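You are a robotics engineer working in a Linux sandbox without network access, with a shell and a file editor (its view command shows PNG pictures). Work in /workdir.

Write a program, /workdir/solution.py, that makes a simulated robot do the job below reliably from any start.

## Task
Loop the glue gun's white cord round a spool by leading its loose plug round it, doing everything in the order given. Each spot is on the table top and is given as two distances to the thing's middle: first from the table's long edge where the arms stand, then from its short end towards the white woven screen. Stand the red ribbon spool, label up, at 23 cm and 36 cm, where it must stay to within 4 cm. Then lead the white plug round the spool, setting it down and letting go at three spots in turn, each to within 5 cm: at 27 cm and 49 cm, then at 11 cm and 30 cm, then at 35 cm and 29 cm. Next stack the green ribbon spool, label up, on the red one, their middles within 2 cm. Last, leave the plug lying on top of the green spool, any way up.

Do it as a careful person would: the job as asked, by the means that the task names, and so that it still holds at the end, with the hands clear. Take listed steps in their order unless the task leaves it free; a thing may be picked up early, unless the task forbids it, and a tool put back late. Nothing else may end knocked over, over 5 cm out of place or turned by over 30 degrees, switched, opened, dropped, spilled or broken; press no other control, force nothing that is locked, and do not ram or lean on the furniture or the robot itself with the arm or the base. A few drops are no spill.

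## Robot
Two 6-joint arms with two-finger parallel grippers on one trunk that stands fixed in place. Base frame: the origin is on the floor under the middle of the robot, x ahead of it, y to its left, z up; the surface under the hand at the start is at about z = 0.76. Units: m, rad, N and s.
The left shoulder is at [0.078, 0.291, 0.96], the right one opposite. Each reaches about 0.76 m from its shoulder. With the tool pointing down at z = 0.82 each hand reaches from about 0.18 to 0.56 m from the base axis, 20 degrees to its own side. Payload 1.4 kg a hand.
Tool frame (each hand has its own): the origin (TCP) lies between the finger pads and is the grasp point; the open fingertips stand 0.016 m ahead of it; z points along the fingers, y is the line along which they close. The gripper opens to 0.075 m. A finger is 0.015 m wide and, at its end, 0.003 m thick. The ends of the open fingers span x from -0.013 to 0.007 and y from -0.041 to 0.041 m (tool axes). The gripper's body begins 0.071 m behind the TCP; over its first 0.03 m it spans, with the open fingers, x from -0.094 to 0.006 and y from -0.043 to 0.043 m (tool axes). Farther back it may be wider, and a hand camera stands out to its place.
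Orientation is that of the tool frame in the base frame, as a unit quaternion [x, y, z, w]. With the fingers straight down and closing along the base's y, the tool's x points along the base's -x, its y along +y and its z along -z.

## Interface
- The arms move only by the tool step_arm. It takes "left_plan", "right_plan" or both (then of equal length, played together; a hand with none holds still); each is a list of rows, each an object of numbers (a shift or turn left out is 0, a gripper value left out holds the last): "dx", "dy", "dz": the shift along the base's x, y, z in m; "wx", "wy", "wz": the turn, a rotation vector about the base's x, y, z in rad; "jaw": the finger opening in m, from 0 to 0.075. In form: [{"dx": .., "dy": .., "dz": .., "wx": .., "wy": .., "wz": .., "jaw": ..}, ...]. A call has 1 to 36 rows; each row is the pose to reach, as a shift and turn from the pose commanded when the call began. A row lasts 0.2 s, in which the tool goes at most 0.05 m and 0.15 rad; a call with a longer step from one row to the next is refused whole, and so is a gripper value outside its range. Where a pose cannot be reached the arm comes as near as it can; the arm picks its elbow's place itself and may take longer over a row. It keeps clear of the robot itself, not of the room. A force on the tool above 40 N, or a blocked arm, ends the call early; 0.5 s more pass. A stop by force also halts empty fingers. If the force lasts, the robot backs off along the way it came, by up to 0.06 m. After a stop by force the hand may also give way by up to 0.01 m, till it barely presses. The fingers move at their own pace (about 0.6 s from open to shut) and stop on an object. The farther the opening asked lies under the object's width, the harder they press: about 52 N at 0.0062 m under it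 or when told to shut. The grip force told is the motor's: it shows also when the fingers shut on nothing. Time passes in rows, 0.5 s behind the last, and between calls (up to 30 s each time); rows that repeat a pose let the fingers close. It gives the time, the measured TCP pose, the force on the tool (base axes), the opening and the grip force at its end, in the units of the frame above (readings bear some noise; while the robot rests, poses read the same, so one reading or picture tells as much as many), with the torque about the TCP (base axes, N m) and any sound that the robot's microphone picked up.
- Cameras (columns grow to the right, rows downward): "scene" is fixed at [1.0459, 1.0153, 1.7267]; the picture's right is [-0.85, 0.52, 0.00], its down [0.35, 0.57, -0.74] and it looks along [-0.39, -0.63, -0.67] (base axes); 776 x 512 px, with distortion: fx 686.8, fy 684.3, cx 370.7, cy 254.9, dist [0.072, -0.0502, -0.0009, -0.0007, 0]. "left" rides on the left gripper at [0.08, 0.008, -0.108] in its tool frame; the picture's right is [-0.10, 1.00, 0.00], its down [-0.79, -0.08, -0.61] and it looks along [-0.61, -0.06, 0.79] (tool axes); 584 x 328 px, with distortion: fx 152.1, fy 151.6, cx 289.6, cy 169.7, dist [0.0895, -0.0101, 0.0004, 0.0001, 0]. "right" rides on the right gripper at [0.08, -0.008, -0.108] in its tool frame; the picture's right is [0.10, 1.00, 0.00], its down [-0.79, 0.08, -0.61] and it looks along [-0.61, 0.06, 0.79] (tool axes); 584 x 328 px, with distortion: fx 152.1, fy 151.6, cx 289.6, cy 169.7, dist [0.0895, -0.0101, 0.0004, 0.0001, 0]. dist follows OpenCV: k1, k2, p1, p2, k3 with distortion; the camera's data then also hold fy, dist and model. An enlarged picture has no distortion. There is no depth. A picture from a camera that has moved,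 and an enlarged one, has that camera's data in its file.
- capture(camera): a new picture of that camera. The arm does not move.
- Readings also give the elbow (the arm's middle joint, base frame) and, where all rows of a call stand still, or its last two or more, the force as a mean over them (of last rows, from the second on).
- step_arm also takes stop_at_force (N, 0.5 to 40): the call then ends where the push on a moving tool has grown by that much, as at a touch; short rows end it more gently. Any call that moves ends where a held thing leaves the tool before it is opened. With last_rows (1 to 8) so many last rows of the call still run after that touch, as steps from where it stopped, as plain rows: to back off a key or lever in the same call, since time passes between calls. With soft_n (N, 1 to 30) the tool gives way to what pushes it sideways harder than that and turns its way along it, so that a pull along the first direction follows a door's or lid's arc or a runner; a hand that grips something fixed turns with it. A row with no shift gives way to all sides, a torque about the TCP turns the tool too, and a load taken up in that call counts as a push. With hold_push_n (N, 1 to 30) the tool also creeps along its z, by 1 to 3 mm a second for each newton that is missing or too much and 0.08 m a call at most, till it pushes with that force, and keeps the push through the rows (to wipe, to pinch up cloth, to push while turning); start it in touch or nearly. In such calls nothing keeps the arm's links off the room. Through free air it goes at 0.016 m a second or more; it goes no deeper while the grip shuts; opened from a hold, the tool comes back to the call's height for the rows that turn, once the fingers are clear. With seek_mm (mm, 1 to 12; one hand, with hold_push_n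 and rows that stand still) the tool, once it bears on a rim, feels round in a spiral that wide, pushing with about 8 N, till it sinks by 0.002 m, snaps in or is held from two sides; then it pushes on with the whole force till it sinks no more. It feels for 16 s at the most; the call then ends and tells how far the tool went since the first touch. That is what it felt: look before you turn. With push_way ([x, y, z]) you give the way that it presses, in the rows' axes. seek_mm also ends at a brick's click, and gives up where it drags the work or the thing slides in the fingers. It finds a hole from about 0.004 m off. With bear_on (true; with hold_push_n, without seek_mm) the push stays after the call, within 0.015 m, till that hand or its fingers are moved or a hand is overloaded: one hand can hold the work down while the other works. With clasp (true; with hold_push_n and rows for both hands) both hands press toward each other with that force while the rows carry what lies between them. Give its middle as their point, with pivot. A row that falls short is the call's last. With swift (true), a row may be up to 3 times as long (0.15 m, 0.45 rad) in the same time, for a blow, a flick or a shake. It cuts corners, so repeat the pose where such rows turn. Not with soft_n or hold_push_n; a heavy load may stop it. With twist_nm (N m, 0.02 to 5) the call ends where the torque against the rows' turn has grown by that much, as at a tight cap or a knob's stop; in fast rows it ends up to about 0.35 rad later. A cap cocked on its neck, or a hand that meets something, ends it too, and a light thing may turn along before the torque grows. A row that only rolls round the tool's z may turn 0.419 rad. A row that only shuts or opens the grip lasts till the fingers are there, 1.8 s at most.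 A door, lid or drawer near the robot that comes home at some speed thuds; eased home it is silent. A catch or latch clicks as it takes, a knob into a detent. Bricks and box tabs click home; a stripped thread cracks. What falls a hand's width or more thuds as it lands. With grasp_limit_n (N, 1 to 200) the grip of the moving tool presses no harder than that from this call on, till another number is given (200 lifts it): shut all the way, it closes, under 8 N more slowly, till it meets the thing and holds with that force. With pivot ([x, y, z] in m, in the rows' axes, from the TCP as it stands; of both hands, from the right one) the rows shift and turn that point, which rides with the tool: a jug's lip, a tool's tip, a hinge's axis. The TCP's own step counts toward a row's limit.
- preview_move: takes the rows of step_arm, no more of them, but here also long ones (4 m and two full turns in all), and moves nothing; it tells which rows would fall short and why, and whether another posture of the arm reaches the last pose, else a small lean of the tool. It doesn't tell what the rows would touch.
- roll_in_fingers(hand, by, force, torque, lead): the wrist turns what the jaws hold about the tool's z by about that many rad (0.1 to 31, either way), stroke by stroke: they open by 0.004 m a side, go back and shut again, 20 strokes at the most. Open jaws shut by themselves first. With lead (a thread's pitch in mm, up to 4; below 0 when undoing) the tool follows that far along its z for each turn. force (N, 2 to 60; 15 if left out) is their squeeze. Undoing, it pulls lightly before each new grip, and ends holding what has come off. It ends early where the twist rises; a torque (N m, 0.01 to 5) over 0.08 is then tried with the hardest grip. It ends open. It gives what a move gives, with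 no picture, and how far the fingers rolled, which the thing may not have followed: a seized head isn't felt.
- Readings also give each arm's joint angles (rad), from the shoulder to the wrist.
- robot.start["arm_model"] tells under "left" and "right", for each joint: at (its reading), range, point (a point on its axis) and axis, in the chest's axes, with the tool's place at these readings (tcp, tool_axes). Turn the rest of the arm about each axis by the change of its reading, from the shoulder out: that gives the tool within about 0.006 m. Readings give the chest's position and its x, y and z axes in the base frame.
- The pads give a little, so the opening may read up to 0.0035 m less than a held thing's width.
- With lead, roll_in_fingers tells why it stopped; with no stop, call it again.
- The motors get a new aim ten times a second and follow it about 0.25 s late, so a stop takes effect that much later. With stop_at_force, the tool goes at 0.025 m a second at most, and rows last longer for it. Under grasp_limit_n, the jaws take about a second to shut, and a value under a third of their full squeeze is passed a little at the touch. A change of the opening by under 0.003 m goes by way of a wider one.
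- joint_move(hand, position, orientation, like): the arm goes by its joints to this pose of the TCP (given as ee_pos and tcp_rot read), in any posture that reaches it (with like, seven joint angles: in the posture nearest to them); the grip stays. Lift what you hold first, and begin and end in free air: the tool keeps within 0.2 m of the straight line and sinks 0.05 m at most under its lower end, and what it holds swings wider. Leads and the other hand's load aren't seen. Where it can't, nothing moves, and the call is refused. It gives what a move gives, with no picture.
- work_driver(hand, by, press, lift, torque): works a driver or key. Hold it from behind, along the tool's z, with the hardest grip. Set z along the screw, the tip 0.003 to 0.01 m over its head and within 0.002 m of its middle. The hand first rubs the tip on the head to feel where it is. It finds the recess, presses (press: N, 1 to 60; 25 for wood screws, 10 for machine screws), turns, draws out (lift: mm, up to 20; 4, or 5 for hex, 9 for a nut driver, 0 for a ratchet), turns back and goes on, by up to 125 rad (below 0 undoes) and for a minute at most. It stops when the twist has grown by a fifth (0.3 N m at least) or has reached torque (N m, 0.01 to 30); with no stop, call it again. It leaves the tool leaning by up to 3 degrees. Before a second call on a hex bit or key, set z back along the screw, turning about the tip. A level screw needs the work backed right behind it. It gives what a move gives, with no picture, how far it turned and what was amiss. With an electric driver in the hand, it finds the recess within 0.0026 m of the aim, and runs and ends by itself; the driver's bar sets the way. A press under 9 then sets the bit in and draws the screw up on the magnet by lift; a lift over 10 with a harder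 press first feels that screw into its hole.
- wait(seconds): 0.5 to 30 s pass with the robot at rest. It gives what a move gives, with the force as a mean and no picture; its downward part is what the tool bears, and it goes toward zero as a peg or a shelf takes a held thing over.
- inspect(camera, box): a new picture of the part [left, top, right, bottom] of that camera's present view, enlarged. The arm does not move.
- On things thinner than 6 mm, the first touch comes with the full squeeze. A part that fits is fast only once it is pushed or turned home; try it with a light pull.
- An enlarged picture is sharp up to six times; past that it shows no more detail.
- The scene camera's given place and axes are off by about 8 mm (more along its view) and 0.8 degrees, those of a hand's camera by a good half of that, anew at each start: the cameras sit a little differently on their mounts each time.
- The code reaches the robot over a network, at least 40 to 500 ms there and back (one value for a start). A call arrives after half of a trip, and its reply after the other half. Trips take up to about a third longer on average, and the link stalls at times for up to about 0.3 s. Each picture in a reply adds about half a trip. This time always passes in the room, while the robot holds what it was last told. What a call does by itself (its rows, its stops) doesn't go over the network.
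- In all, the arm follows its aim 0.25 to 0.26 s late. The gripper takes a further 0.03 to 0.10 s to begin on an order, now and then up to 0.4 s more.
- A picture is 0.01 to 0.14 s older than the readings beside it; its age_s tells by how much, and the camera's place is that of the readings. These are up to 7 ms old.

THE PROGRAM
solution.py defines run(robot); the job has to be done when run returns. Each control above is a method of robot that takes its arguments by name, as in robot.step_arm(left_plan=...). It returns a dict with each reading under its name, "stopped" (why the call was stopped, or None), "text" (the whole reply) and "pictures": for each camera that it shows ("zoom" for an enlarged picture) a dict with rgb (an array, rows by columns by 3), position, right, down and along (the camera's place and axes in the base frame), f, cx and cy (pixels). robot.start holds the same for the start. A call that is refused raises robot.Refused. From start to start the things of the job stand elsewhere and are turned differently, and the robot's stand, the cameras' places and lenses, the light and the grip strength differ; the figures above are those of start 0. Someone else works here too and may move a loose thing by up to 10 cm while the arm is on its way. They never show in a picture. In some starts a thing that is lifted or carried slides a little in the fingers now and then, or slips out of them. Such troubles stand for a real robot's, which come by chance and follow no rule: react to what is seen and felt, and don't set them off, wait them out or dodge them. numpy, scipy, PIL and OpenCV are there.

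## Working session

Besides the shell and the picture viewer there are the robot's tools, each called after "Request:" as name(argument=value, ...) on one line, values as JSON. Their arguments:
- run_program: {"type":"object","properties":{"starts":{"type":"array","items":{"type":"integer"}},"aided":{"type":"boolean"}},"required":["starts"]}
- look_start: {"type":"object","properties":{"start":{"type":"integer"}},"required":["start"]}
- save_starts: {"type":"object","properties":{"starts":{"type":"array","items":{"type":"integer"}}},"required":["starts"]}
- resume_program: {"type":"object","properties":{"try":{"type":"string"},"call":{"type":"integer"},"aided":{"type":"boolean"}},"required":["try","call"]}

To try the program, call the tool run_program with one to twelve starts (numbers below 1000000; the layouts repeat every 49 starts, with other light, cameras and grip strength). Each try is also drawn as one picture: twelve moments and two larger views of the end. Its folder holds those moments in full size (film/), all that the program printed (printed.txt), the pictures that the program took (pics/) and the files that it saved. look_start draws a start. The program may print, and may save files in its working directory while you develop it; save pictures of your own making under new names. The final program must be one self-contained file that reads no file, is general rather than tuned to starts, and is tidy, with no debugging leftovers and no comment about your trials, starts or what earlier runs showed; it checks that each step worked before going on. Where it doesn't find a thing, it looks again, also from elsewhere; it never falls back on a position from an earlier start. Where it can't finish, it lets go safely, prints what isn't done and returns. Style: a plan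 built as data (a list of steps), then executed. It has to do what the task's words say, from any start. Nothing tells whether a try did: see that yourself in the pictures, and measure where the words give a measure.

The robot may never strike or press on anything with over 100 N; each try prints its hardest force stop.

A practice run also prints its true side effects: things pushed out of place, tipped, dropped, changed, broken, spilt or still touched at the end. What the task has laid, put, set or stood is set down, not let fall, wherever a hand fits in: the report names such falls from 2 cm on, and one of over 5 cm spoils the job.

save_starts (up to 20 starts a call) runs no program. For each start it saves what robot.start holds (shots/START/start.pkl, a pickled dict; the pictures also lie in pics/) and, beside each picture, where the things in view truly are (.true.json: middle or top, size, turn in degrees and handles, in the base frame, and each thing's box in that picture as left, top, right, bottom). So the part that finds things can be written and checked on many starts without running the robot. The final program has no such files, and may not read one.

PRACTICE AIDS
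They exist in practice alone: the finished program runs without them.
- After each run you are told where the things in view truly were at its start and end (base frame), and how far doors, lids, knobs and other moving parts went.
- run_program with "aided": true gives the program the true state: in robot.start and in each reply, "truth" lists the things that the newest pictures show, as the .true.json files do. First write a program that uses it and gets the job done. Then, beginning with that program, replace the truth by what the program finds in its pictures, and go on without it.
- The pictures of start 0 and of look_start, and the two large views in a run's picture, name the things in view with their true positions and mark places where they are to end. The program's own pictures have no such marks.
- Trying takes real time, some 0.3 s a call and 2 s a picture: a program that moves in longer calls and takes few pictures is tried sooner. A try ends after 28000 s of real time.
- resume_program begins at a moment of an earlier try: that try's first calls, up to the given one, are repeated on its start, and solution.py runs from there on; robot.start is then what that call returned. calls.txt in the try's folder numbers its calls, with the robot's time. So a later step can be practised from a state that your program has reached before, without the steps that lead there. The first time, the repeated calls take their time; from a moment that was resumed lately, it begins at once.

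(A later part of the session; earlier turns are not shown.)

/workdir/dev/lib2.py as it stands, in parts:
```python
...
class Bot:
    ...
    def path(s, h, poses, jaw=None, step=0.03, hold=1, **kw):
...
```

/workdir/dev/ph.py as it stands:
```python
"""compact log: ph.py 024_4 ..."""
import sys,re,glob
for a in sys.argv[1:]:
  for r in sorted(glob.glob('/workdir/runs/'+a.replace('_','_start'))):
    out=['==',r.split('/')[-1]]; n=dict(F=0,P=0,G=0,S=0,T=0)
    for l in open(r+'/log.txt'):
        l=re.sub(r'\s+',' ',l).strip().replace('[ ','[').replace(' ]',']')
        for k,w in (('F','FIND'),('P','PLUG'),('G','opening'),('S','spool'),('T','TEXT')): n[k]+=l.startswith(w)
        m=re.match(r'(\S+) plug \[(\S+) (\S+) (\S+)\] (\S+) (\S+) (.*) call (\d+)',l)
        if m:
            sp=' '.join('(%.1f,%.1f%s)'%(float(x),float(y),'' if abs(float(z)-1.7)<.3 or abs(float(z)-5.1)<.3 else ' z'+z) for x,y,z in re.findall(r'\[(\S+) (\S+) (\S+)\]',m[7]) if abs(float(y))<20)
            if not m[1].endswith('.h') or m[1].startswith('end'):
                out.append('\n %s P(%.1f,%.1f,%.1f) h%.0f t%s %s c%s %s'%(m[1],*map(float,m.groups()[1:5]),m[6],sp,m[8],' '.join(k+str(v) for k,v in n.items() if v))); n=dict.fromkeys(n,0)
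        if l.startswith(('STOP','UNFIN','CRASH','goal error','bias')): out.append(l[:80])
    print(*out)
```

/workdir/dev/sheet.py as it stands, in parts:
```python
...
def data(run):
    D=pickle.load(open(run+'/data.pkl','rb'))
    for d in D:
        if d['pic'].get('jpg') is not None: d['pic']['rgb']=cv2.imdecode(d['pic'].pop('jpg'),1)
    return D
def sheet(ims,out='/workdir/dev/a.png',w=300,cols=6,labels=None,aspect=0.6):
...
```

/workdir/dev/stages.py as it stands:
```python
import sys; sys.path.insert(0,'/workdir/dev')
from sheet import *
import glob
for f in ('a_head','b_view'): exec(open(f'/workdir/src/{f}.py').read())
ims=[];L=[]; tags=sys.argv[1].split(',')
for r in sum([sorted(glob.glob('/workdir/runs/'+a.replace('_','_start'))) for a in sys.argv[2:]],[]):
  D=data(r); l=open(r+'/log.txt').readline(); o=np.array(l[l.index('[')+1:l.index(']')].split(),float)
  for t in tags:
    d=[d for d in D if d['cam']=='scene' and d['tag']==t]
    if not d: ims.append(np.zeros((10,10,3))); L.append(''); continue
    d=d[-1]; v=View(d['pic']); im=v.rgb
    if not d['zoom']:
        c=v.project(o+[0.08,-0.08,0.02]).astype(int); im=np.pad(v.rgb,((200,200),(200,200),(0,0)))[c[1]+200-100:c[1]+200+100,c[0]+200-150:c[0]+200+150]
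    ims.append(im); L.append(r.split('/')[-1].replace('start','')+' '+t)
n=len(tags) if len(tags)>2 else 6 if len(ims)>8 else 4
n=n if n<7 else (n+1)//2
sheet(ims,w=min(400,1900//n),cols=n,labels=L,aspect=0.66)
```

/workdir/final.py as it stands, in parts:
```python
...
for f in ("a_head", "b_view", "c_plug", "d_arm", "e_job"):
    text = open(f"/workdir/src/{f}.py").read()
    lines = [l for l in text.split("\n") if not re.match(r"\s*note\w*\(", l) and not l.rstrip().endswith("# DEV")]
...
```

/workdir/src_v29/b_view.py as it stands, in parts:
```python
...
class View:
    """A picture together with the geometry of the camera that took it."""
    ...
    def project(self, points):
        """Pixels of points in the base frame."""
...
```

```bash
cd /workdir/sur && cat fit3.log | tail -n 8; for f in pol.py p2.py p4.py p5.py p6.py p7.py p8.py p9.py q1.py; do echo "### $f"; cat $f; echo; done
```

```text
7.62 [4.83 2.79] {'EI': 0.00314, 'mp': 0.0227, 'mu': 0.662, 'muc': 0.441, 'ms': 0.0123, 'mus': 0.575}
9.23 [5.96 3.26] {'EI': 0.00195, 'mp': 0.0739, 'mu': 0.374, 'muc': 0.561, 'ms': 0.0138, 'mus': 0.425}
7.9 [5.42 2.47] {'EI': 0.001, 'mp': 0.0398, 'mu': 0.429, 'muc': 1.1, 'ms': 0.0118, 'mus': 0.644}
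7.51 [4.89 2.62] {'EI': 0.00165, 'mp': 0.0609, 'mu': 0.301, 'muc': 0.541, 'ms': 0.0177, 'mus': 0.584}
7.85 [5.85 2.  ] {'EI': 0.00206, 'mp': 0.0231, 'mu': 0.219, 'muc': 0.429, 'ms': 0.0196, 'mus': 0.58}
7.11 [4.64 2.47] {'EI': 0.00175, 'mp': 0.0185, 'mu': 0.475, 'muc': 0.447, 'ms': 0.012, 'mus': 0.549}
7.68 [5.45 2.23] {'EI': 0.000617, 'mp': 0.0357, 'mu': 0.286, 'muc': 0.727, 'ms': 0.0155, 'mus': 0.515}
7.17 [5.1  2.07] {'EI': 0.00269, 'mp': 0.0213, 'mu': 0.576, 'muc': 0.903, 'ms': 0.0224, 'mus': 0.595}
### pol.py
import os; os.environ['OMP_NUM_THREADS']='1'
from model import *
import sys
from multiprocessing import Pool
S1,S2,S3=np.array([0.04,-0.13]),np.array([-0.12,0.06]),np.array([0.12,0.07])
def pol(a,r): return r*np.array([np.cos(np.radians(a)),np.sin(np.radians(a))])
def lead(s,pts,turns,dz=0.008,level=0.0):
    s.grab(); t0=0; z=s.height()
    for p,t in zip(pts,turns):
        s.move(np.r_[p[:2],z+(p[2] if len(p)>2 else dz)],t-t0,v=0.12); t0=t
    y=s.state()[1]; s.release(level); return (s.state()[1]-y+180)%360-180
def err(s,g): return round(np.linalg.norm(s.pos()[:2]-g)*100,1)
def ontop(s):
    d=s.pos()-s.pos('green'); return bool(np.linalg.norm(d[:2])<0.033 and 0.02<d[2]<0.055 and s.pos('green')[2]>0.045 and np.linalg.norm((s.pos('green')-s.pos('red'))[:2])<0.02)
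def basic(a):
    h,kw,o=a
    s=Sim(0.19,-0.11,h+270,**kw); L=[h]
    def nudge(g):
        for i in range(2):
            if err(s,g)>3: lead(s,[g],[0]); L.append(f'n{err(s,g)}')
    lead(s,[np.r_[s.pos()[:2],0.03],np.r_[S1+[-0.03,-0.01],0.06],S1],[0,0,0]); L.append(err(s,S1)); nudge(S1)
    s.hold(1); r=lead(s,o['p2']+[S2],o['t2']); L+=['|',err(s,S2),f'r{r:.0f}']; nudge(S2); s.hold(0); L.append(f'red{s.maxred*100:.1f}'); s.snap(f'h{h}')
    s.hold(1); r=lead(s,o['p3']+[S3],o['t3']); L+=['|',err(s,S3),f'r{r:.0f}']; nudge(S3); s.hold(0); L+=[f'red{s.maxred*100:.1f}',f'w{s.winding():.0f}']; s.snap()
    s.put('green',s.pos('red')+[0,0,0.0345]); g=s.pos('green')[:2]
    r=lead(s,[np.r_[s.pos()[:2],0.085],np.r_[g,0.085]],o['t4'],level=0.068); L+=['|',ontop(s),f'r{r:.0f}',f'red{s.maxred*100:.1f}',f'w{s.winding():.0f}']; s.snap()
    return L,s.frames
H=[-165,-110,-55,0,50,95,150]
def test(f,kw,o,H=H,scale=0.78):
    with Pool(2) as p: r=p.map(f,[(h,kw,o) for h in H],1)
    for L,_ in r: print(*L)
    save([list(x) for x in zip(*[fr for _,fr in r])],scale=scale)
O=dict(p2=[pol(-110,.115),pol(-140,.115),pol(-165,.15),pol(-188,.17)],t2=[0,0,-5,-15,-45],p3=[pol(-240,.17),pol(-265,.24),pol(-285,.24),pol(-310,.19)],t3=[-30,-55,-85,-120,-155],t4=[-10,-60])

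### p2.py
from pol import *
import pickle,copy,os,time
def start(h,kw,green=(-0.1,0.3)):
    s=Sim(0.19,-0.11,h+270,green=green,**kw)
    fn=f'/tmp/s1_{h}_{sorted(kw.items())}.pkl'
    if os.path.exists(fn):
        s.d.qpos[:]=pickle.load(open(fn,'rb')); s.d.qvel[:]=0; s.run(0.2)
    else:
        lead(s,[np.r_[s.pos()[:2],0.03],np.r_[S1+[-0.03,-0.01],0.04],S1],[0,0,0])
        for i in range(2):
            if err(s,S1)>3: lead(s,[S1],[0])
        pickle.dump(s.d.qpos.copy(),open(fn,'wb'))
    s.maxred=0; return s
def Lfree(s):
    c=s.cord(); i=np.argmin(np.linalg.norm(c[8:,:2]-[0.37,-0.11],axis=1)+np.maximum(-c[8:,2],0))+8
    return np.linalg.norm(np.diff(c[i:],axis=0),axis=1).sum()
def go(s,P,snapat=(),level=0.0):
    s.grab(); t0=0; z=s.height()
    for i,p in enumerate(P):
        if p[0]=='sweep': s.sweep(p[1]); s.snap(f'L{Lfree(s):.2f}'); s.unsweep(); continue
        s.move(np.r_[p[:2],z+(p[3] if len(p)>3 else 0.008)],p[2]-t0,v=0.12); t0=p[2]
        if i in snapat: s.snap(f'L{Lfree(s):.2f}')
    y=s.state()[1]; s.release(level); return (s.state()[1]-y+180)%360-180
def f6(a):
    h,kw,o=a; s=start(h,kw); L=[f'{h:4d}']
    red=lambda:f'red{s.maxred*100:.1f}'
    r=go(s,o['P2'],o['s2']); L+=['|',err(s,S2),f'r{r:.0f}',red(),f'L{Lfree(s):.2f}']; s.snap(f'h{h}')
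    r=go(s,o['P3'],o['s3']); L+=['|',err(s,S3),f'r{r:.0f}',red(),f'L{Lfree(s):.2f}',f'w{s.winding():.0f}']; s.snap()
    s.put('green',s.pos('red')+[0,0,0.0345]); g=s.pos('green')[:2]; p=s.pos()
    r=go(s,[[p[0],p[1],o['t4'][0],0.085],[g[0],g[1],o['t4'][1],0.085]],level=0.068); L+=['|',ontop(s),f'r{r:.0f}',red(),f'w{s.winding():.0f}']; s.snap()
    return L,s.frames
if __name__=='__main__':
    t=time.time()
    o=dict(P2=[[-0.05,-0.15,-20],[-0.17,-0.12,-90],[-0.19,0.0,-150],[-0.19,0.07,-180],[-0.13,0.055,-130],[-0.12,0.05,-85]],s2=[3],
           P3=[[-0.14,0.08,-60],[-0.1,0.14,-130],[0.0,0.13,-150],[0.09,0.1,-130],[0.1,0.09,-90]],s3=[2],t4=[0,20])
    test(f6,{},o,scale=0.72); print(time.time()-t)

### p4.py
from p2 import *
def carry(s,P,level=0.0,rel=True):
    """rows x,y,dz,turn,roll[,snap]"""
    s.grab(); r0=R.from_matrix(s.rot()); z=0.03
    for p in P:
        want=R.from_euler('ZX',[p[3],p[4]],degrees=True)*r0
        s.move(np.r_[p[:2],z+p[2]],rotvec=(want*R.from_quat(s.d.mocap_quat[0],scalar_first=True).inv()).as_rotvec(),v=0.15)
        if len(p)>5: s.snap(f'L{Lfree(s):.2f}')
    y=s.state()[1]; s.release(level); return (s.state()[1]-y+180)%360-180
def f7(a):
    h,kw,o=a; s=start(h,kw,(0.1,0.33)); L=[f'{h:4d}']; red=lambda:f'red{s.maxred*100:.1f}'
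    r=carry(s,eval(o['P2'])); L+=['|',err(s,S2),f'r{r:.0f} t{s.state()[2]:.0f}',red(),f'L{Lfree(s):.2f}']; s.snap(f'h{h}')
    r=carry(s,eval(o['P3'])); L+=['|',err(s,S3),f'r{r:.0f} t{s.state()[2]:.0f}',red(),f'L{Lfree(s):.2f}',f'w{s.winding():.0f}']; s.snap()
    s.put('green',s.pos('red')+[0,0,0.0345]); g=s.pos('green')[:2]; p=s.pos()
    r=carry(s,eval(o['P4']),level=0.068); L+=['|',ontop(s),f'r{r:.0f}',red(),f'w{s.winding():.0f}']; s.snap()
    return L,s.frames
O=dict(P2="[(-0.05,-0.17,0.08,0,0),(-0.25,-0.58,0.26,20,0,1),(-0.22,-0.35,0.08,-30,0,1),(-0.2,-0.1,0.02,-80,0),(-0.17,0.08,0.01,-120,0,1),(-0.13,0.06,0.01,-100,0)]",
  P3="[(-0.12,0.12,0.01,-30,0),(0,0.15,0.01,-60,0),(0.1,0.09,0.01,-70,0),(0.1,0.085,0.01,-50,0)]",
  P4="[(p[0],p[1],0.085,0,0),(g[0]-0.02,g[1]-0.02,0.085,-30,0),(g[0],g[1],0.085,-15,0)]")
if __name__=='__main__':
    t=time.time(); test(f7,{},{**O,**eval(sys.argv[1])},scale=1); print(time.time()-t)

### p5.py
from p4 import *
def P2(roll,t): return f"[(-0.05,-0.17,0.08,0,0),(-0.25,-0.55,0.24,20,{roll}),(-0.22,-0.35,0.08,-30,{roll}),(-0.2,-0.1,0.02,-80+{t},{roll}),(-0.17,0.08,0.01,-120+{t},{roll},1),(-0.13,0.06,0.01,-100+{t},{roll})]"
if __name__=='__main__':
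    J=[(h,{},{**O,'P2':P2(r,t)}) for r,t in((170,0),(100,0)) for h in(20,55,95,150)]
    with Pool(2) as p: r=p.map(f7,J,1)
    for L,_ in r: print(*L)
    save([list(x) for x in zip(*[fr for _,fr in r])],scale=1)

### p6.py
from p4 import *
KW=[{},{'EI':0.00372,'mp':0.0426,'mu':0.384,'muc':0.627,'ms':0.0287,'mus':0.671},{'EI':0.00115,'mp':0.0273,'mu':0.331,'muc':0.846,'ms':0.0174,'mus':0.527}]
def stacked(h,k):
    s=start(h,KW[k],(0.1,0.33)); fn=f'/tmp/st_{h}_{k}.pkl'
    if os.path.exists(fn): s.d.qpos[:]=pickle.load(open(fn,'rb')); s.d.qvel[:]=0; s.run(0.2)
    else:
        carry(s,eval(O['P2'].replace('(-0.25,-0.58,0.26','(-0.25,-0.58,0.18')))
        if h<-10: carry(s,eval(O['P3']))
        else: carry(s,[(-0.15,0.08,0.13,0,0),(0,0.15,0.15,-20,0),(0.18,0.06,0.13,-50,0),(0.15,0.06,0.01,-50,0)])
        s.put('green',s.pos('red')+[0,0,0.0345]); pickle.dump(s.d.qpos.copy(),open(fn,'wb'))
    s.frames=[]; return s
def goto(s,pos,rot): s.move(np.array(pos),rotvec=(rot*R.from_quat(s.d.mocap_quat[0],scalar_first=True).inv()).as_rotvec(),v=0.15)
def final(s,turn,tilt,over,high=0.13,off=(0,0),roll=0):
    """tilt: nose-up about the axis across the main direction (heading ~65)"""
    g=s.pos('green')[:2]+off; p=s.pos(); r0=R.from_matrix(s.rot()); s.grab()
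    r=R.from_rotvec(np.radians(roll)*np.r_[pol(245,1),0])*R.from_rotvec(np.radians(tilt)*np.r_[pol(-25,1),0])*R.from_euler('z',turn,degrees=True)*r0
    goto(s,[p[0]*0.9,p[1]*0.9,high],r0); goto(s,[*(g+over),high],r); goto(s,[*g,0.105],r); s.release(0.068)
    d=(R.from_matrix(s.rot())*r.inv()).as_rotvec()
    return ontop(s),np.degrees(d).round(),((s.pos()[:2]-g)*100).round(1),round(s.winding()),round(s.pos('green')[2]*100)
def job(a):
    h,k=a; s=stacked(h,k); q=s.d.qpos.copy(); out=[f'{h:4d} {k} red{np.linalg.norm(s.pos("red")[:2])*100:.0f} t{s.state()[2]:.0f}']; s.snap(f'h{h}')
    for tilt in(0,20):
        o=''
        for turn in(60,40,20,0,-20,-40):
            s.d.qpos[:]=q; s.d.qvel[:]=0; s.d.eq_active[:]=0; s.run(0.1); r=final(s,turn,tilt,np.array([-0.02,-0.03]))
            o+=('Y' if r[0] else 'g' if r[4]<5 else '.')+'%4d '%r[1][2]
            if tilt and turn in(40,0): s.snap()
        out.append(o)
    return out,s.frames
if __name__=='__main__':
    with Pool(2) as p: r=p.map(job,[(h,k) for k in(0,1) for h in(-165,-140,-110,-55,-20,20,60,100,150)],1)
    for L,_ in r: print(*L,sep=' | ')
    save([list(x) for x in zip(*[fr for _,fr in r[:9]])],scale=0.9)

### p7.py
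from p6 import *
def relax(s,T=2.0):
    """let the held plug turn freely about its middle; returns the force the cord puts on it"""
    s.m.eq_data[0][10]=0.0; s.run(T); f=s.d.efc_force[:3].copy(); s.d.mocap_quat[0]=s.d.body('plug').xquat; s.m.eq_data[0][10]=1.0; return f
def stacked2(h,k,mode):
    if mode=='full': return stacked(h,k)
    s=start(h,KW[k],(0.1,0.33)); fn=f'/tmp/st_{h}_{k}_{mode}.pkl'
    if os.path.exists(fn): s.d.qpos[:]=pickle.load(open(fn,'rb')); s.d.qvel[:]=0; s.run(0.2)
    else:
        carry(s,[(-0.05,-0.15,0.01,0,0),(-0.2,-0.15,0.02,-20,0),(-0.2,-0.03,0.02,-60,0),(-0.16,0.06,0.01,-80,0),(-0.13,0.05,0.01,-60,0)])
        carry(s,[(-0.12,0.12,0.01,-50,0),(0,0.15,0.01,-100,0),(0.1,0.09,0.01,-110,0),(0.1,0.085,0.01,-80,0)])
        s.put('green',s.pos('red')+[0,0,0.0345]); pickle.dump(s.d.qpos.copy(),open(fn,'wb'))
    s.frames=[]; return s
def job(a):
    h,k,mode=a; s=stacked2(h,k,mode); q=s.d.qpos.copy(); out=[f'{h:4d} {k} {mode} red{np.linalg.norm(s.pos("red")[:2])*100:.0f} t{s.state()[2]:.0f}']; s.snap(f'h{h}')
    for over in((0,0),(0.04,-0.05)):
        s.d.qpos[:]=q; s.d.qvel[:]=0; s.d.eq_active[:]=0; s.run(0.1)
        g=s.pos('green')[:2]; r0=R.from_matrix(s.rot()); s.grab(); rz=lambda t:R.from_euler('z',t,degrees=True)*r0
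        goto(s,[*(g+[0,0.11]),0.04],rz(10)); goto(s,[*(g+[-0.08,0.08]),0.04],rz(10)); goto(s,[*(g+[-0.08,0.06]),0.12],rz(10)); goto(s,[*(g+over),0.12],rz(10)); goto(s,[*g,0.105],rz(10))
        f=relax(s); r=R.from_matrix(s.rot()); d=r*r0.inv(); up=d.apply([0,0,1]); sw=R.align_vectors([up],[[0,0,1]])[0]; tw=np.degrees((sw.inv()*d).as_rotvec()[2])
        s.snap(); s.release(0.068); s.snap()
        out.append(f"f{(f/s.p['mp']/9.8).round(2)} turn{tw:.0f} lean{np.degrees(np.arccos(up[2])):.0f}@{np.degrees(np.arctan2(up[1],up[0])):.0f} "+('Y' if ontop(s) else 'g' if s.pos('green')[2]<0.045 else '.'))
    return out,s.frames[:3]
if __name__=='__main__':
    with Pool(2) as p: r=p.map(job,[(h,k,m) for k in(0,1) for m in('full','short') for h in(-165,-140,-110,-80,-55)],1)
    for L,_ in r: print(*L,sep=' | ')
    save([list(x) for x in zip(*[fr for _,fr in r[:10]])],scale=0.85)

### p8.py
from p7 import *
def job(a):
    h,k=a; s=start(h,KW[k],(0.1,0.33)); s.put('green',s.pos('red')+[0,0,0.0345]); q=s.d.qpos.copy(); out=[f'{h:4d} {k} t{s.state()[2]:.0f}']; s.frames=[]
    for over in((-0.04,0),(-0.18,0.05)):
        s.d.qpos[:]=q; s.d.qvel[:]=0; s.d.eq_active[:]=0; s.run(0.1)
        g=s.pos('green')[:2]; r0=R.from_matrix(s.rot()); s.grab(); rz=lambda t:R.from_euler('z',t,degrees=True)*r0
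        goto(s,[*s.pos()[:2],0.18],rz(0)); goto(s,[*(g+over),0.2],rz(-20)); goto(s,[*g,0.15],rz(-20)); goto(s,[*g,0.105],rz(-20))
        f=relax(s); r=R.from_matrix(s.rot()); d=r*r0.inv(); up=d.apply([0,0,1]); sw=R.align_vectors([up],[[0,0,1]])[0]; tw=np.degrees((sw.inv()*d).as_rotvec()[2])
        s.release(0.068); s.snap(f'h{h}')
        out.append(f"f{(f/s.p['mp']/9.8).round(2)} turn{tw:.0f} lean{np.degrees(np.arccos(up[2])):.0f}@{np.degrees(np.arctan2(up[1],up[0])):.0f} "+('Y' if ontop(s) else 'g' if s.pos('green')[2]<0.045 else '.'))
    return out,s.frames
if __name__=='__main__':
    with Pool(2) as p: r=p.map(job,[(h,k) for k in(0,1) for h in(-165,-140,-110,-80,-55,-20,20,60,100,150)],1)
    for L,_ in r: print(*L,sep=' | ')
    save([list(x) for x in zip(*[fr for _,fr in r[:10]])],scale=0.85)

### p9.py
from p7 import *
_run=Sim.run
def run2(s,t):
    _run(s,t)
    if hasattr(s,'ymin'):
        c=s.d.xpos[1:s.n+1]; k=(c[:,2]<0.025)&(c[:,0]<0.22)
        if k.any(): s.ymin=min(s.ymin,c[k,1].min())
Sim.run=run2
V={'a':"[(-0.05,-0.15,0.08,0,0),(-0.2,-0.3,0.25,0,0),(-0.28,-0.5,0.33,0,0),(-0.2,-0.3,0.25,-20,0),(-0.2,-0.1,0.12,-60,0),(-0.2,0.1,0.02,-110,0,1),(-0.13,0.06,0.01,-100,0)]",
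'b':"[(-0.05,-0.15,0.08,0,0),(-0.2,-0.3,0.15,0,0),(-0.3,-0.55,0.2,0,0),(-0.2,-0.35,0.15,-20,0),(-0.2,-0.1,0.05,-60,0),(-0.2,0.1,0.01,-110,0,1),(-0.13,0.06,0.01,-100,0)]",
'c':"[(-0.05,-0.15,0.08,0,0),(-0.18,-0.33,0.2,0,0),(-0.18,-0.35,0.35,0,0),(-0.2,-0.3,0.1,-40,0),(-0.2,-0.1,0.03,-80,0),(-0.2,0.1,0.01,-120,0,1),(-0.13,0.06,0.01,-100,0)]",
'd':"[(-0.05,-0.15,0.08,0,0),(-0.2,-0.3,0.15,0,0),(-0.3,-0.55,0.2,0,0),(-0.2,-0.35,0.15,0,0),(-0.2,-0.1,0.05,-20,0),(-0.2,0.1,0.01,-40,0,1),(-0.13,0.06,0.01,-40,0)]"}
def job(a):
    h,k,v=a; s=start(h,KW[k],(0.1,0.33)); s.ymin=0; s.frames=[]
    r=carry(s,eval(V[v])); L=[f'{v} {h:4d} {k}',err(s,S2),f'r{r:.0f} t{s.state()[2]:.0f} red{s.maxred*100:.1f} L{Lfree(s):.2f} y{s.ymin:.2f} |']
    r=carry(s,[(-0.12,0.12,0.01,-30,0),(0,0.15,0.01,-70,0),(0.09,0.1,0.01,-80,0),(0.093,0.09,0.01,-50,0)]); s.snap(f'{v} h{h}')
    return L+[err(s,S3),f'r{r:.0f} t{s.state()[2]:.0f} red{s.maxred*100:.1f} y{s.ymin:.2f}'],s.frames[-1:]
if __name__=='__main__':
    H=(-110,-55,-20,20,95)
    with Pool(2) as p: r=p.map(job,[(h,k,v) for v in V for k in(0,) for h in H],1)
    for L,_ in r: print(*L)
    save([sum([fr for _,fr in r[i:i+10]],[]) for i in range(0,len(r),10)],scale=0.85)

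### q1.py
from p7 import *
def job(a):
    h,k=a; s=start(h,KW[k],(0.01,0.28)); s.frames=[]; s.snap(f'k{k} h{h}')
    carry(s,[(0.02,-0.14,0.07,0,0),(-0.05,-0.15,0.08,10,0),(-0.14,-0.33,0.22,16,0),(-0.166,-0.54,0.3,21,0,1),(-0.15,-0.3,0.23,7,0,1),(-0.196,-0.1,0.115,-28,0,1),(-0.18,0.08,0.04,-62,0,1),(-0.13,0.064,0.01,-57,0)]); s.snap(f'L{Lfree(s):.2f}')
    carry(s,[(-0.15,0.08,0.13,0,0),(0,0.15,0.15,-30,0,1),(0.126,0.09,0.13,-65,0),(0.142,0.064,0.01,-76,0)]); s.snap(f'L{Lfree(s):.2f}')
    return s.frames
if __name__=='__main__':
    t=time.time()
    with Pool(2) as p: r=p.map(job,[(12,0),(12,1),(12,2),(-110,0)],1)
    save(r); print(time.time()-t)
```

```bash
cd /workdir && python3 dev/ph.py '020_*' '021_*' 2>&1 | cut -c1-150 | grep -v "^ red\|stacked\|end.h"; sed -n '/^PLAN/,/^]/p' runs/021_start0/solution.py; grep -n "ROUTE\|route" runs/021_start0/solution.py | head -20; cd dev; python3 stages.py s2,s3 '021_*'
```

```text
Traceback (most recent call last):
  File "/workdir/dev/ph.py", line 11, in <module>
    sp=' '.join('(%.1f,%.1f%s)'%(float(x),float(y),'' if abs(float(z)-1.7)<.3 or abs(float(z)-5.1)<.3 else ' z'+z) for x,y,z in re.findall(r'\[(\S+) (
  File "/workdir/dev/ph.py", line 11, in <genexpr>
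    sp=' '.join('(%.1f,%.1f%s)'%(float(x),float(y),'' if abs(float(z)-1.7)<.3 or abs(float(z)-5.1)<.3 else ' z'+z) for x,y,z in re.findall(r'\[(\S+) (
                                                                                                                                                      
ValueError: could not convert string to float: '-0.042,'
1075:    def lead_plug(self, hands, route, allowed=None):
1076:        """Lead the plug along a route and leave it lying at its end; False if that would drag the red spool."""
1077:        places = [self.spot(from_edge, from_end) + height * UP for from_edge, from_end, height, _ in route]
1078:        turns, goal = np.radians([row[3] for row in route]), places[-1]
```

View /workdir/dev/a.png

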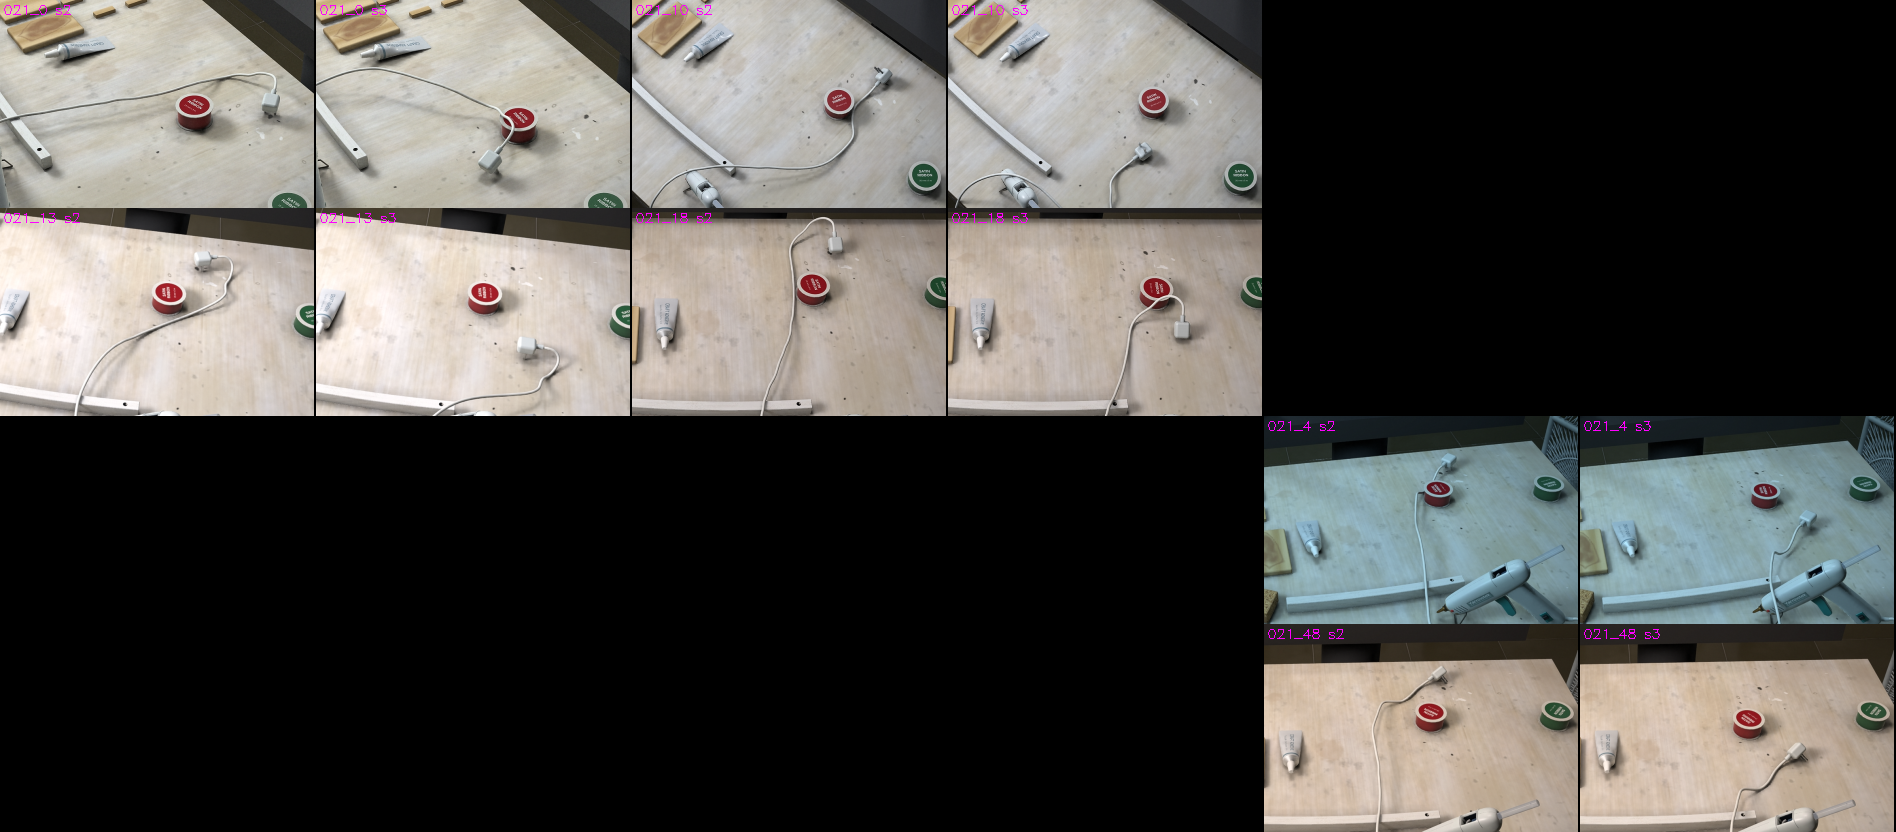

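```bash
cd /workdir && tail -n 75 runs/018_start44/solution.py | cut -c1-220; grep -h "plug \[" runs/018_*/log.txt | cut -c1-200 | head -50
```

```text
    robot=_Rec(robot)
    robot.start=_pickle.load(open(f'/workdir/shots/{layout}/start.pkl','rb'))
    j=Job(robot); j.link.reading=robot.wait(seconds=0.5)
    for h in j.hands: h.aim=h.pose()
    return robot,j
def snap(j,tag):
    r=j.link.robot.capture(camera='scene'); _DATA[-1]['tag']=tag
    t=_TRUTH['plug']; note(tag,'plug',t['centre'],t['yaw'],t['tilt'],[x['centre'] for x in r['truth'] if x['name']=='ribbon spool'],[(x['centre'],x['yaw']) for x in r['truth'] if x['name'] in('hot glue gun','wooden slat'
def see_plug(self,hand):
    if hand is None:
        self.link.robot.capture(camera='scene')
    else:
        hand.look(self.plug.centre if gap(self.plug.centre,hand.pose()[0])<0.07 else hand.pose()[0],0.06)
    t=_TRUTH['plug']; C=np.array(t['centre']); C[2]+=0.008*np.cos(np.radians(t['tilt']))
    self.plug=Plug(C,np.radians(t['yaw']+90))
    note('   PLUG',t['centre'],t['yaw'],t['tilt'], [x['centre'] for x in _DATA[-1]['truth'] if x['name']=='ribbon spool'],'call',self.link.robot.n)
Job.see_plug=see_plug
def begin(robot):
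    robot=_Rec(robot); j=Job(robot)
    f=[t for t in robot.start['truth'] if t['name']=='craft table far end'][0]['top']
    j.corner=np.array([f[0]-0.35,f[1]+0.22,TABLE_Z]); j.table_axes=np.array([[1.0,0,0],[0,-1.0,0]]); j.o=j.spot(0.23,0.36)
    sp=sorted([np.array(t['centre'])+[0,0,0.017] for t in robot.start['truth'] if t['name']=='ribbon spool'],key=lambda c:c[0])
    j.spools=dict(green=sp[0],red=sp[1]); note('origin',j.o)
    return robot,j
def lead(j,P,hands,level=0.0,mid=None,tag=''):
    """P rows: x,y,turn[,dz] relative to the red goal"""
    z=j.plug.centre[2]; way=np.array([j.plug.centre+0.01*UP]+[at_height(j.o+[p[0],p[1],0],z+(p[3] if len(p)>3 else 0.01)) for p in P])
    for attempt in range(3):
        way[0]=j.plug.centre+UP*max(0.01,way[1][2]-z-0.01)
        carry=j.plan_carry(hands,way,np.radians([0]+[p[2] for p in P]))
        if carry is None: raise Unfinished('reach')
        hand=carry.hand; j.take_turn(hand)
        if j.grip_plug(hand,carry.grasp): break
    else: raise Unfinished('grip')
    j.see_plug(hand); height=j.plug.centre[2]-TABLE_Z
    poses=list(zip(way-carry.rots@PLUG_GRIP,carry.rots))
    for i,p in enumerate(poses):
        if not hand.follow([p],ease=True): hand.follow([(p[0],hand.aim[1])],ease=True)
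        if mid and i in mid: mid[i](j,hand)
        if i: snap(j,f'{tag}.{i}')
    end,rot=poses[-1]; hand.settle(end,rot,(0.004,0.004,0.01),2)
    j.set_down(hand,end[2]-way[-1][2]+TABLE_Z+level+height); note('  carried',hand.opening()); j.see_plug(hand)
    hand.set_jaw(PLUG_OPEN); hand.follow([(hand.aim[0]+1.8*back_off(rot),rot)],ease=True); j.see_plug(hand)
    j.park(hand); snap(j,tag); j.see_plug(None)

def sweep(j,other):
    h=j.hands[1]; P=[j.o+[*p,0.028] for p in((0.12,-0.02),(0.12,-0.12),(0.04,-0.26))]
    rot=h.reach.facing(P[0],0.5)
    if not h.travel(P[0]+0.05*UP,rot,0.0):
        other.shift(np.array([-0.01,0.05,0.02])); h.travel(P[0]+0.05*UP,rot,0.0)
    h.follow([(p,h.reach.facing(p,0.5)) for p in P],ease=True); snap(j,'swept.')
def unsweep(j,other):
    h=j.hands[1]; h.shift(np.array([0.04,0.06,0.0])); h.shift(0.1*UP); j.park(h)
def run(robot):
    robot,j=begin(robot); left,right=j.hands
    try:
        j.see_plug(None); snap(j,'start')
        for i in range(4):
            if j.move_spool('red',j.o+SPOOL_HEIGHT*UP) is not None: break
        for i in range(4):
            if (j.spools['green']-j.o)[1]<-0.3 or j.move_spool('green',j.o+[-0.13,-0.335,SPOOL_HEIGHT]) is not None: break
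        j.see_plug(None)
        lead(j,[(0.08,-0.14,0,0.02),(-0.08,-0.15,-5,0.02),(0.03,-0.14,-20)],j.hands,tag='s1')
        if gap(j.plug.centre,j.o+[0.04,-0.13,0])>0.08: lead(j,[(0.08,-0.14,0,0.02),(-0.15,-0.15,-20,0.02),(0.03,-0.14,-50)],j.hands,tag='s1b')
        lead(j,[(-0.07,-0.13,-10),(-0.155,-0.02,-40,0.03),(-0.155,0.09,-75),(-0.125,0.06,-75)],[left],mid={2:sweep,3:unsweep},tag='s2')
        lead(j,[(-0.1,0.12,-45),(-0.03,0.15,-90),(0.1,0.09,-105),(0.1,0.085,-85)],[left],tag='s3')
        j.take_turn(left); p,r=j.steadying_pose(left,0.2); left.travel(p+0.06*UP,r,OPEN); j.see_spool(left,'red')
        for i in range(4):
            if j.move_spool('green',at_height(j.spools['red'],TABLE_Z+2*SPOOL_HEIGHT),'red') is not None: break
        for h in j.hands: j.park(h)
        j.see_plug(None); snap(j,'stacked')
        g=j.spools['green']-j.o
        lead(j,[(0.05,0.1,-15,0.085),(g[0]-0.025,g[1]-0.03,-55,0.085),(g[0],g[1],-35,0.085)],[left],level=0.068,tag='end')
    except Unfinished as e: note('UNFINISHED',e)
    finally: _pickle.dump(_DATA,open('data.pkl','wb'))
start plug [0.611, -0.067, 0.78] 5.0 1 [[0.509, -0.083, 0.777], [0.34, -0.191, 0.777]] [] call 2
s1.1 plug [0.56, -0.097, 0.795] -13.0 6 [[0.483, 0.04, 0.777], [0.352, -0.295, 0.777]] [([0.773, -0.18, 0.773], 90.0), ([0.871, 0.031, 0.792], 74.0)] call 58
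s1.2 plug [0.399, -0.112, 0.798] -29.0 5 [[0.483, 0.04, 0.777], [0.352, -0.295, 0.777]] [([0.773, -0.18, 0.773], 90.0)] call 60
s1.3 plug [0.504, -0.104, 0.792] -54.0 5 [[0.483, 0.04, 0.777], [0.352, -0.295, 0.777]] [([0.773, -0.18, 0.773], 90.0), ([0.871, 0.031, 0.792], 74.0)] call 62
s1 plug [0.555, -0.128, 0.78] -5.0 1 [[0.483, 0.04, 0.777], [0.352, -0.295, 0.777]] [] call 75
s2.1 plug [0.411, -0.086, 0.783] 12.0 6 [[0.345, 0.05, 0.777], [0.352, -0.295, 0.777]] [([0.773, -0.18, 0.773], 90.0)] call 87
swept. plug [0.328, 0.019, 0.807] -4.0 6 [[0.332, 0.057, 0.777], [0.352, -0.295, 0.777]] [([0.773, -0.18, 0.773], 90.0)] call 92
s2.2 plug [0.328, 0.019, 0.807] -4.0 6 [[0.332, 0.057, 0.777], [0.352, -0.295, 0.777]] [([0.773, -0.18, 0.773], 90.0)] call 93
s2.3 plug [0.332, 0.12, 0.798] -27.0 7 [[0.351, 0.151, 0.777], [0.352, -0.295, 0.777]] [] call 99
s2.4 plug [0.355, 0.1, 0.797] -12.0 4 [[0.364, 0.136, 0.777], [0.352, -0.295, 0.777]] [] call 101
s2 plug [0.379, 0.107, 0.78] -11.0 3 [[0.365, 0.19, 0.777], [0.352, -0.295, 0.777]] [] call 112
s3.1 plug [0.382, 0.158, 0.791] -63.0 4 [[0.364, 0.207, 0.777], [0.352, -0.295, 0.777]] [] call 125
s3.2 plug [0.452, 0.185, 0.797] -111.0 5 [[0.365, 0.213, 0.777], [0.352, -0.295, 0.777]] [] call 127
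s3.3 plug [0.585, 0.129, 0.798] -129.0 5 [[0.365, 0.213, 0.777], [0.352, -0.295, 0.777]] [([0.871, 0.031, 0.792], 74.0)] call 129
s3.4 plug [0.585, 0.122, 0.796] -114.0 4 [[0.365, 0.213, 0.777], [0.352, -0.295, 0.777]] [([0.871, 0.031, 0.792], 74.0)] call 131
s3 plug [0.597, 0.102, 0.78] -43.0 0 [[0.365, 0.213, 0.777], [0.352, -0.295, 0.777]] [] call 144
stacked plug [0.597, 0.102, 0.78] -43.0 0 [[0.365, 0.213, 0.777], [0.481, 0.036, 0.777]] [] call 175
end.1 plug [0.533, 0.134, 0.865] -72.0 1 [[0.365, 0.213, 0.777], [0.481, 0.036, 0.777]] [([0.871, 0.031, 0.792], 74.0)] call 188
end.2 plug [0.459, 0.004, 0.863] -116.0 2 [[0.365, 0.213, 0.777], [0.481, 0.036, 0.777]] [([0.773, -0.18, 0.773], 90.0)] call 190
end.3 plug [0.481, 0.029, 0.872] -105.0 1 [[0.365, 0.213, 0.777], [0.481, 0.036, 0.777]] [([0.773, -0.18, 0.773], 90.0)] call 192
end plug [0.524, -0.025, 0.78] -21.0 2 [[0.365, 0.213, 0.777], [0.481, 0.036, 0.777]] [] call 206
start plug [0.6, -0.055, 0.78] 53.0 1 [[0.535, -0.181, 0.777], [0.257, -0.219, 0.777]] [([0.237, -0.87, 0.773], 90.0)] call 2
s1.1 plug [0.51, -0.095, 0.789] 51.0 4 [[0.431, 0.033, 0.777], [0.3, -0.294, 0.777]] [([0.723, -0.18, 0.773], 90.0)] call 55
s1.2 plug [0.351, -0.104, 0.792] 46.0 4 [[0.431, 0.033, 0.777], [0.3, -0.294, 0.777]] [([0.723, -0.18, 0.773], 90.0)] call 57
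s1.3 plug [0.459, -0.1, 0.793] 32.0 3 [[0.431, 0.033, 0.777], [0.3, -0.294, 0.777]] [([0.723, -0.18, 0.773], 90.0)] call 59
s1 plug [0.473, -0.098, 0.78] 43.0 4 [[0.431, 0.033, 0.777], [0.3, -0.294, 0.777]] [] call 71
s2.1 plug [0.363, -0.079, 0.781] 26.0 6 [[0.431, 0.033, 0.777], [0.3, -0.294, 0.777]] [([0.723, -0.18, 0.773], 90.0)] call 83
swept. plug [0.293, 0.004, 0.813] -10.0 6 [[0.423, 0.083, 0.777], [0.3, -0.294, 0.777]] [([0.723, -0.18, 0.773], 90.0)] call 88
s2.2 plug [0.293, 0.004, 0.813] -10.0 6 [[0.423, 0.083, 0.777], [0.3, -0.294, 0.777]] [([0.723, -0.18, 0.773], 90.0)] call 89
s2.3 plug [0.281, 0.102, 0.778] -45.0 41 [[0.423, 0.083, 0.777], [0.3, -0.294, 0.777]] [] call 95
s2.4 plug [0.29, 0.093, 0.778] -47.0 39 [[0.423, 0.083, 0.777], [0.3, -0.294, 0.777]] [] call 97
s2 plug [0.302, 0.089, 0.78] -44.0 47 [[0.423, 0.083, 0.777], [0.3, -0.294, 0.777]] [] call 108
s3.1 plug [0.325, 0.157, 0.791] -88.0 26 [[0.423, 0.083, 0.777], [0.3, -0.294, 0.777]] [] call 120
s3.2 plug [0.397, 0.19, 0.796] -133.0 26 [[0.423, 0.083, 0.777], [0.3, -0.294, 0.777]] [] call 122
s3.3 plug [0.53, 0.137, 0.797] -147.0 26 [[0.486, 0.032, 0.777], [0.3, -0.294, 0.777]] [([0.769, 0.007, 0.792], 46.0)] call 124
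s3.4 plug [0.527, 0.129, 0.797] -128.0 26 [[0.501, 0.019, 0.777], [0.3, -0.294, 0.777]] [([0.769, 0.007, 0.792], 46.0)] call 126
s3 plug [0.51, 0.145, 0.777] -141.0 49 [[0.503, 0.018, 0.777], [0.3, -0.294, 0.777]] [] call 141
stacked plug [0.51, 0.145, 0.777] -141.0 49 [[0.503, 0.018, 0.777], [0.5, 0.012, 0.811]] [] call 171
end.1 plug [0.483, 0.146, 0.854] -149.0 47 [[0.503, 0.018, 0.777], [0.5, 0.012, 0.811]] [([0.769, 0.007, 0.792], 46.0)] call 183
end.2 plug [0.482, -0.008, 0.862] 176.0 46 [[0.503, 0.018, 0.777], [0.5, 0.012, 0.811]] [([0.769, 0.007, 0.792], 46.0)] call 185
end.3 plug [0.497, 0.017, 0.85] -162.0 46 [[0.503, 0.018, 0.777], [0.5, 0.012, 0.811]] [([0.769, 0.007, 0.792], 46.0), ([0.7, -0.183, 0.773], 101.0)] call 187
end plug [0.505, 0.016, 0.844] -161.0 49 [[0.504, 0.018, 0.777], [0.503, 0.01, 0.811]] [] call 201
start plug [0.633, -0.018, 0.78] 123.0 0 [[0.459, -0.05, 0.777], [0.32, -0.228, 0.777]] [] call 2
s1.1 plug [0.511, -0.059, 0.792] 128.0 1 [[0.435, 0.09, 0.777], [0.32, -0.228, 0.777]] [([0.723, -0.13, 0.773], 90.0), ([0.821, 0.081, 0.792], 74.0)] call 41
s1.2 plug [0.352, -0.068, 0.797] 129.0 1 [[0.435, 0.09, 0.777], [0.32, -0.228, 0.777]] [([0.723, -0.13, 0.773], 90.0)] call 43
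s1.3 plug [0.457, -0.052, 0.793] 119.0 1 [[0.435, 0.09, 0.777], [0.32, -0.228, 0.777]] [([0.723, -0.13, 0.773], 90.0)] call 45
s1 plug [0.466, -0.047, 0.78] 139.0 2 [[0.435, 0.09, 0.777], [0.32, -0.228, 0.777]] [] call 57
s2.1 plug [0.36, -0.04, 0.787] 142.0 2 [[0.435, 0.09, 0.777], [0.32, -0.228, 0.777]] [([0.723, -0.13, 0.773], 90.0)] call 70
swept. plug [0.274, 0.069, 0.809] 121.0 3 [[0.435, 0.09, 0.777], [0.32, -0.228, 0.777]] [([0.723, -0.13, 0.773], 90.0)] call 75
s2.2 plug [0.274, 0.069, 0.809] 121.0 3 [[0.435, 0.09, 0.777], [0.32, -0.228, 0.777]] [([0.723, -0.13, 0.773], 90.0)] call 76
```

```bash
cd /workdir/dev && cat > old18.py <<'EOF'
import sys; sys.path.insert(0,'/workdir/dev')
from sheet import *
for f in ('a_head','b_view'): exec(open(f'/workdir/src/{f}.py').read())
ims=[];L=[]
for k in (13,44,45,48,6):
  r=f'/workdir/runs/018_start{k}'
  D=data(r); l=open(r+'/log.txt').readline(); o=np.array(l[l.index('[')+1:l.index(']')].split(),float)
  for t in ('s1','s2','s3','end'):
    d=[d for d in D if d['cam']=='scene' and d['tag']==t]
    if not d: ims.append(np.zeros((10,10,3))); L.append(''); continue
    d=d[-1]; v=View(d['pic']); c=v.project(o+[0.16,-0.05,0.0]).astype(int); im=np.pad(v.rgb,((200,200),(200,200),(0,0)))[c[1]+200-110:c[1]+200+130,c[0]+200-180:c[0]+200+180]
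    ims.append(im); L.append(f'{k} '+t)
sheet(ims,w=450,cols=4,labels=L,aspect=0.66)
EOF
python3 old18.py; cd ..; for k in 44 45 48 6; do grep -h "^s[123] \|^s3.4\|^end" runs/018_start$k/log.txt | cut -c1-170; echo; done
```

```text
s1 plug [0.466, -0.047, 0.78] 139.0 2 [[0.435, 0.09, 0.777], [0.32, -0.228, 0.777]] [] call 57
s2 plug [0.309, 0.146, 0.78] 97.0 2 [[0.435, 0.09, 0.777], [0.32, -0.228, 0.777]] [] call 98
s3.4 plug [0.536, 0.173, 0.794] 8.0 3 [[0.455, 0.096, 0.777], [0.32, -0.228, 0.777]] [([0.821, 0.081, 0.792], 74.0)] call 117
s3 plug [0.529, 0.182, 0.778] 9.0 31 [[0.455, 0.096, 0.777], [0.32, -0.228, 0.777]] [] call 129
end.1 plug [0.477, 0.188, 0.856] -11.0 37 [[0.459, 0.1, 0.777], [0.452, 0.095, 0.811]] [([0.821, 0.081, 0.792], 74.0)] call 171
end.2 plug [0.426, 0.069, 0.861] -51.0 37 [[0.459, 0.1, 0.777], [0.452, 0.095, 0.811]] [] call 173
end.3 plug [0.449, 0.097, 0.859] -32.0 37 [[0.459, 0.1, 0.777], [0.452, 0.095, 0.811]] [] call 175
end plug [0.543, 0.171, 0.778] 20.0 27 [[0.46, 0.1, 0.777], [0.452, 0.095, 0.811]] [] call 188

s1 plug [0.483, -0.002, 0.78] -29.0 11 [[0.434, 0.137, 0.777], [0.3, -0.196, 0.777]] [] call 78
s2 plug [0.309, 0.173, 0.78] -66.0 10 [[0.438, 0.199, 0.777], [0.3, -0.196, 0.777]] [] call 118
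s3.4 plug [0.53, 0.226, 0.795] -159.0 11 [[0.583, 0.192, 0.777], [0.3, -0.196, 0.777]] [([0.821, 0.131, 0.792], 74.0)] call 136
s3 plug [0.505, 0.222, 0.779] -89.0 59 [[0.609, 0.208, 0.777], [0.3, -0.196, 0.777]] [] call 148
end.1 plug [0.482, 0.237, 0.832] -104.0 45 [[0.609, 0.208, 0.777], [0.615, 0.209, 0.811]] [([0.821, 0.131, 0.792], 74.0)] call 189
end.2 plug [0.59, 0.174, 0.839] -143.0 45 [[0.609, 0.208, 0.777], [0.626, 0.208, 0.811]] [([0.821, 0.131, 0.792], 74.0), ([0.723, -0.08, 0.773], 90.0)] call 191
end.3 plug [0.611, 0.2, 0.837] -125.0 45 [[0.609, 0.208, 0.777], [0.674, 0.233, 0.795]] [([0.821, 0.131, 0.792], 74.0)] call 193
end plug [0.624, 0.195, 0.814] -82.0 2 [[0.609, 0.208, 0.777], [0.674, 0.233, 0.795]] [] call 208

s1 plug [0.486, -0.005, 0.779] -123.0 20 [[0.429, 0.141, 0.777], [0.3, -0.196, 0.777]] [] call 74
s2 plug [0.297, 0.196, 0.779] 146.0 56 [[0.429, 0.141, 0.777], [0.3, -0.196, 0.777]] [] call 114
s3.4 plug [0.524, 0.223, 0.793] 63.0 59 [[0.429, 0.141, 0.777], [0.3, -0.196, 0.777]] [([0.821, 0.131, 0.792], 74.0)] call 132
s3 plug [0.526, 0.226, 0.779] 64.0 62 [[0.429, 0.141, 0.777], [0.3, -0.196, 0.777]] [] call 144
end.1 plug [0.474, 0.24, 0.858] 49.0 62 [[0.429, 0.141, 0.777], [0.434, 0.134, 0.811]] [([0.821, 0.131, 0.792], 74.0)] call 183
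end.2 plug [0.407, 0.109, 0.859] 9.0 63 [[0.429, 0.141, 0.777], [0.434, 0.134, 0.811]] [] call 185
end.3 plug [0.43, 0.131, 0.863] 28.0 63 [[0.429, 0.141, 0.777], [0.434, 0.134, 0.811]] [] call 187
end plug [0.441, 0.236, 0.778] 99.0 65 [[0.429, 0.141, 0.777], [0.434, 0.134, 0.811]] [] call 199

s1 plug [0.482, 0.003, 0.779] -42.0 61 [[0.435, 0.139, 0.777], [0.305, -0.163, 0.777]] [] call 67
s2 plug [0.756, -0.203, 0.778] 107.0 67 [[0.435, 0.139, 0.777], [0.305, -0.163, 0.777]] [] call 108
```

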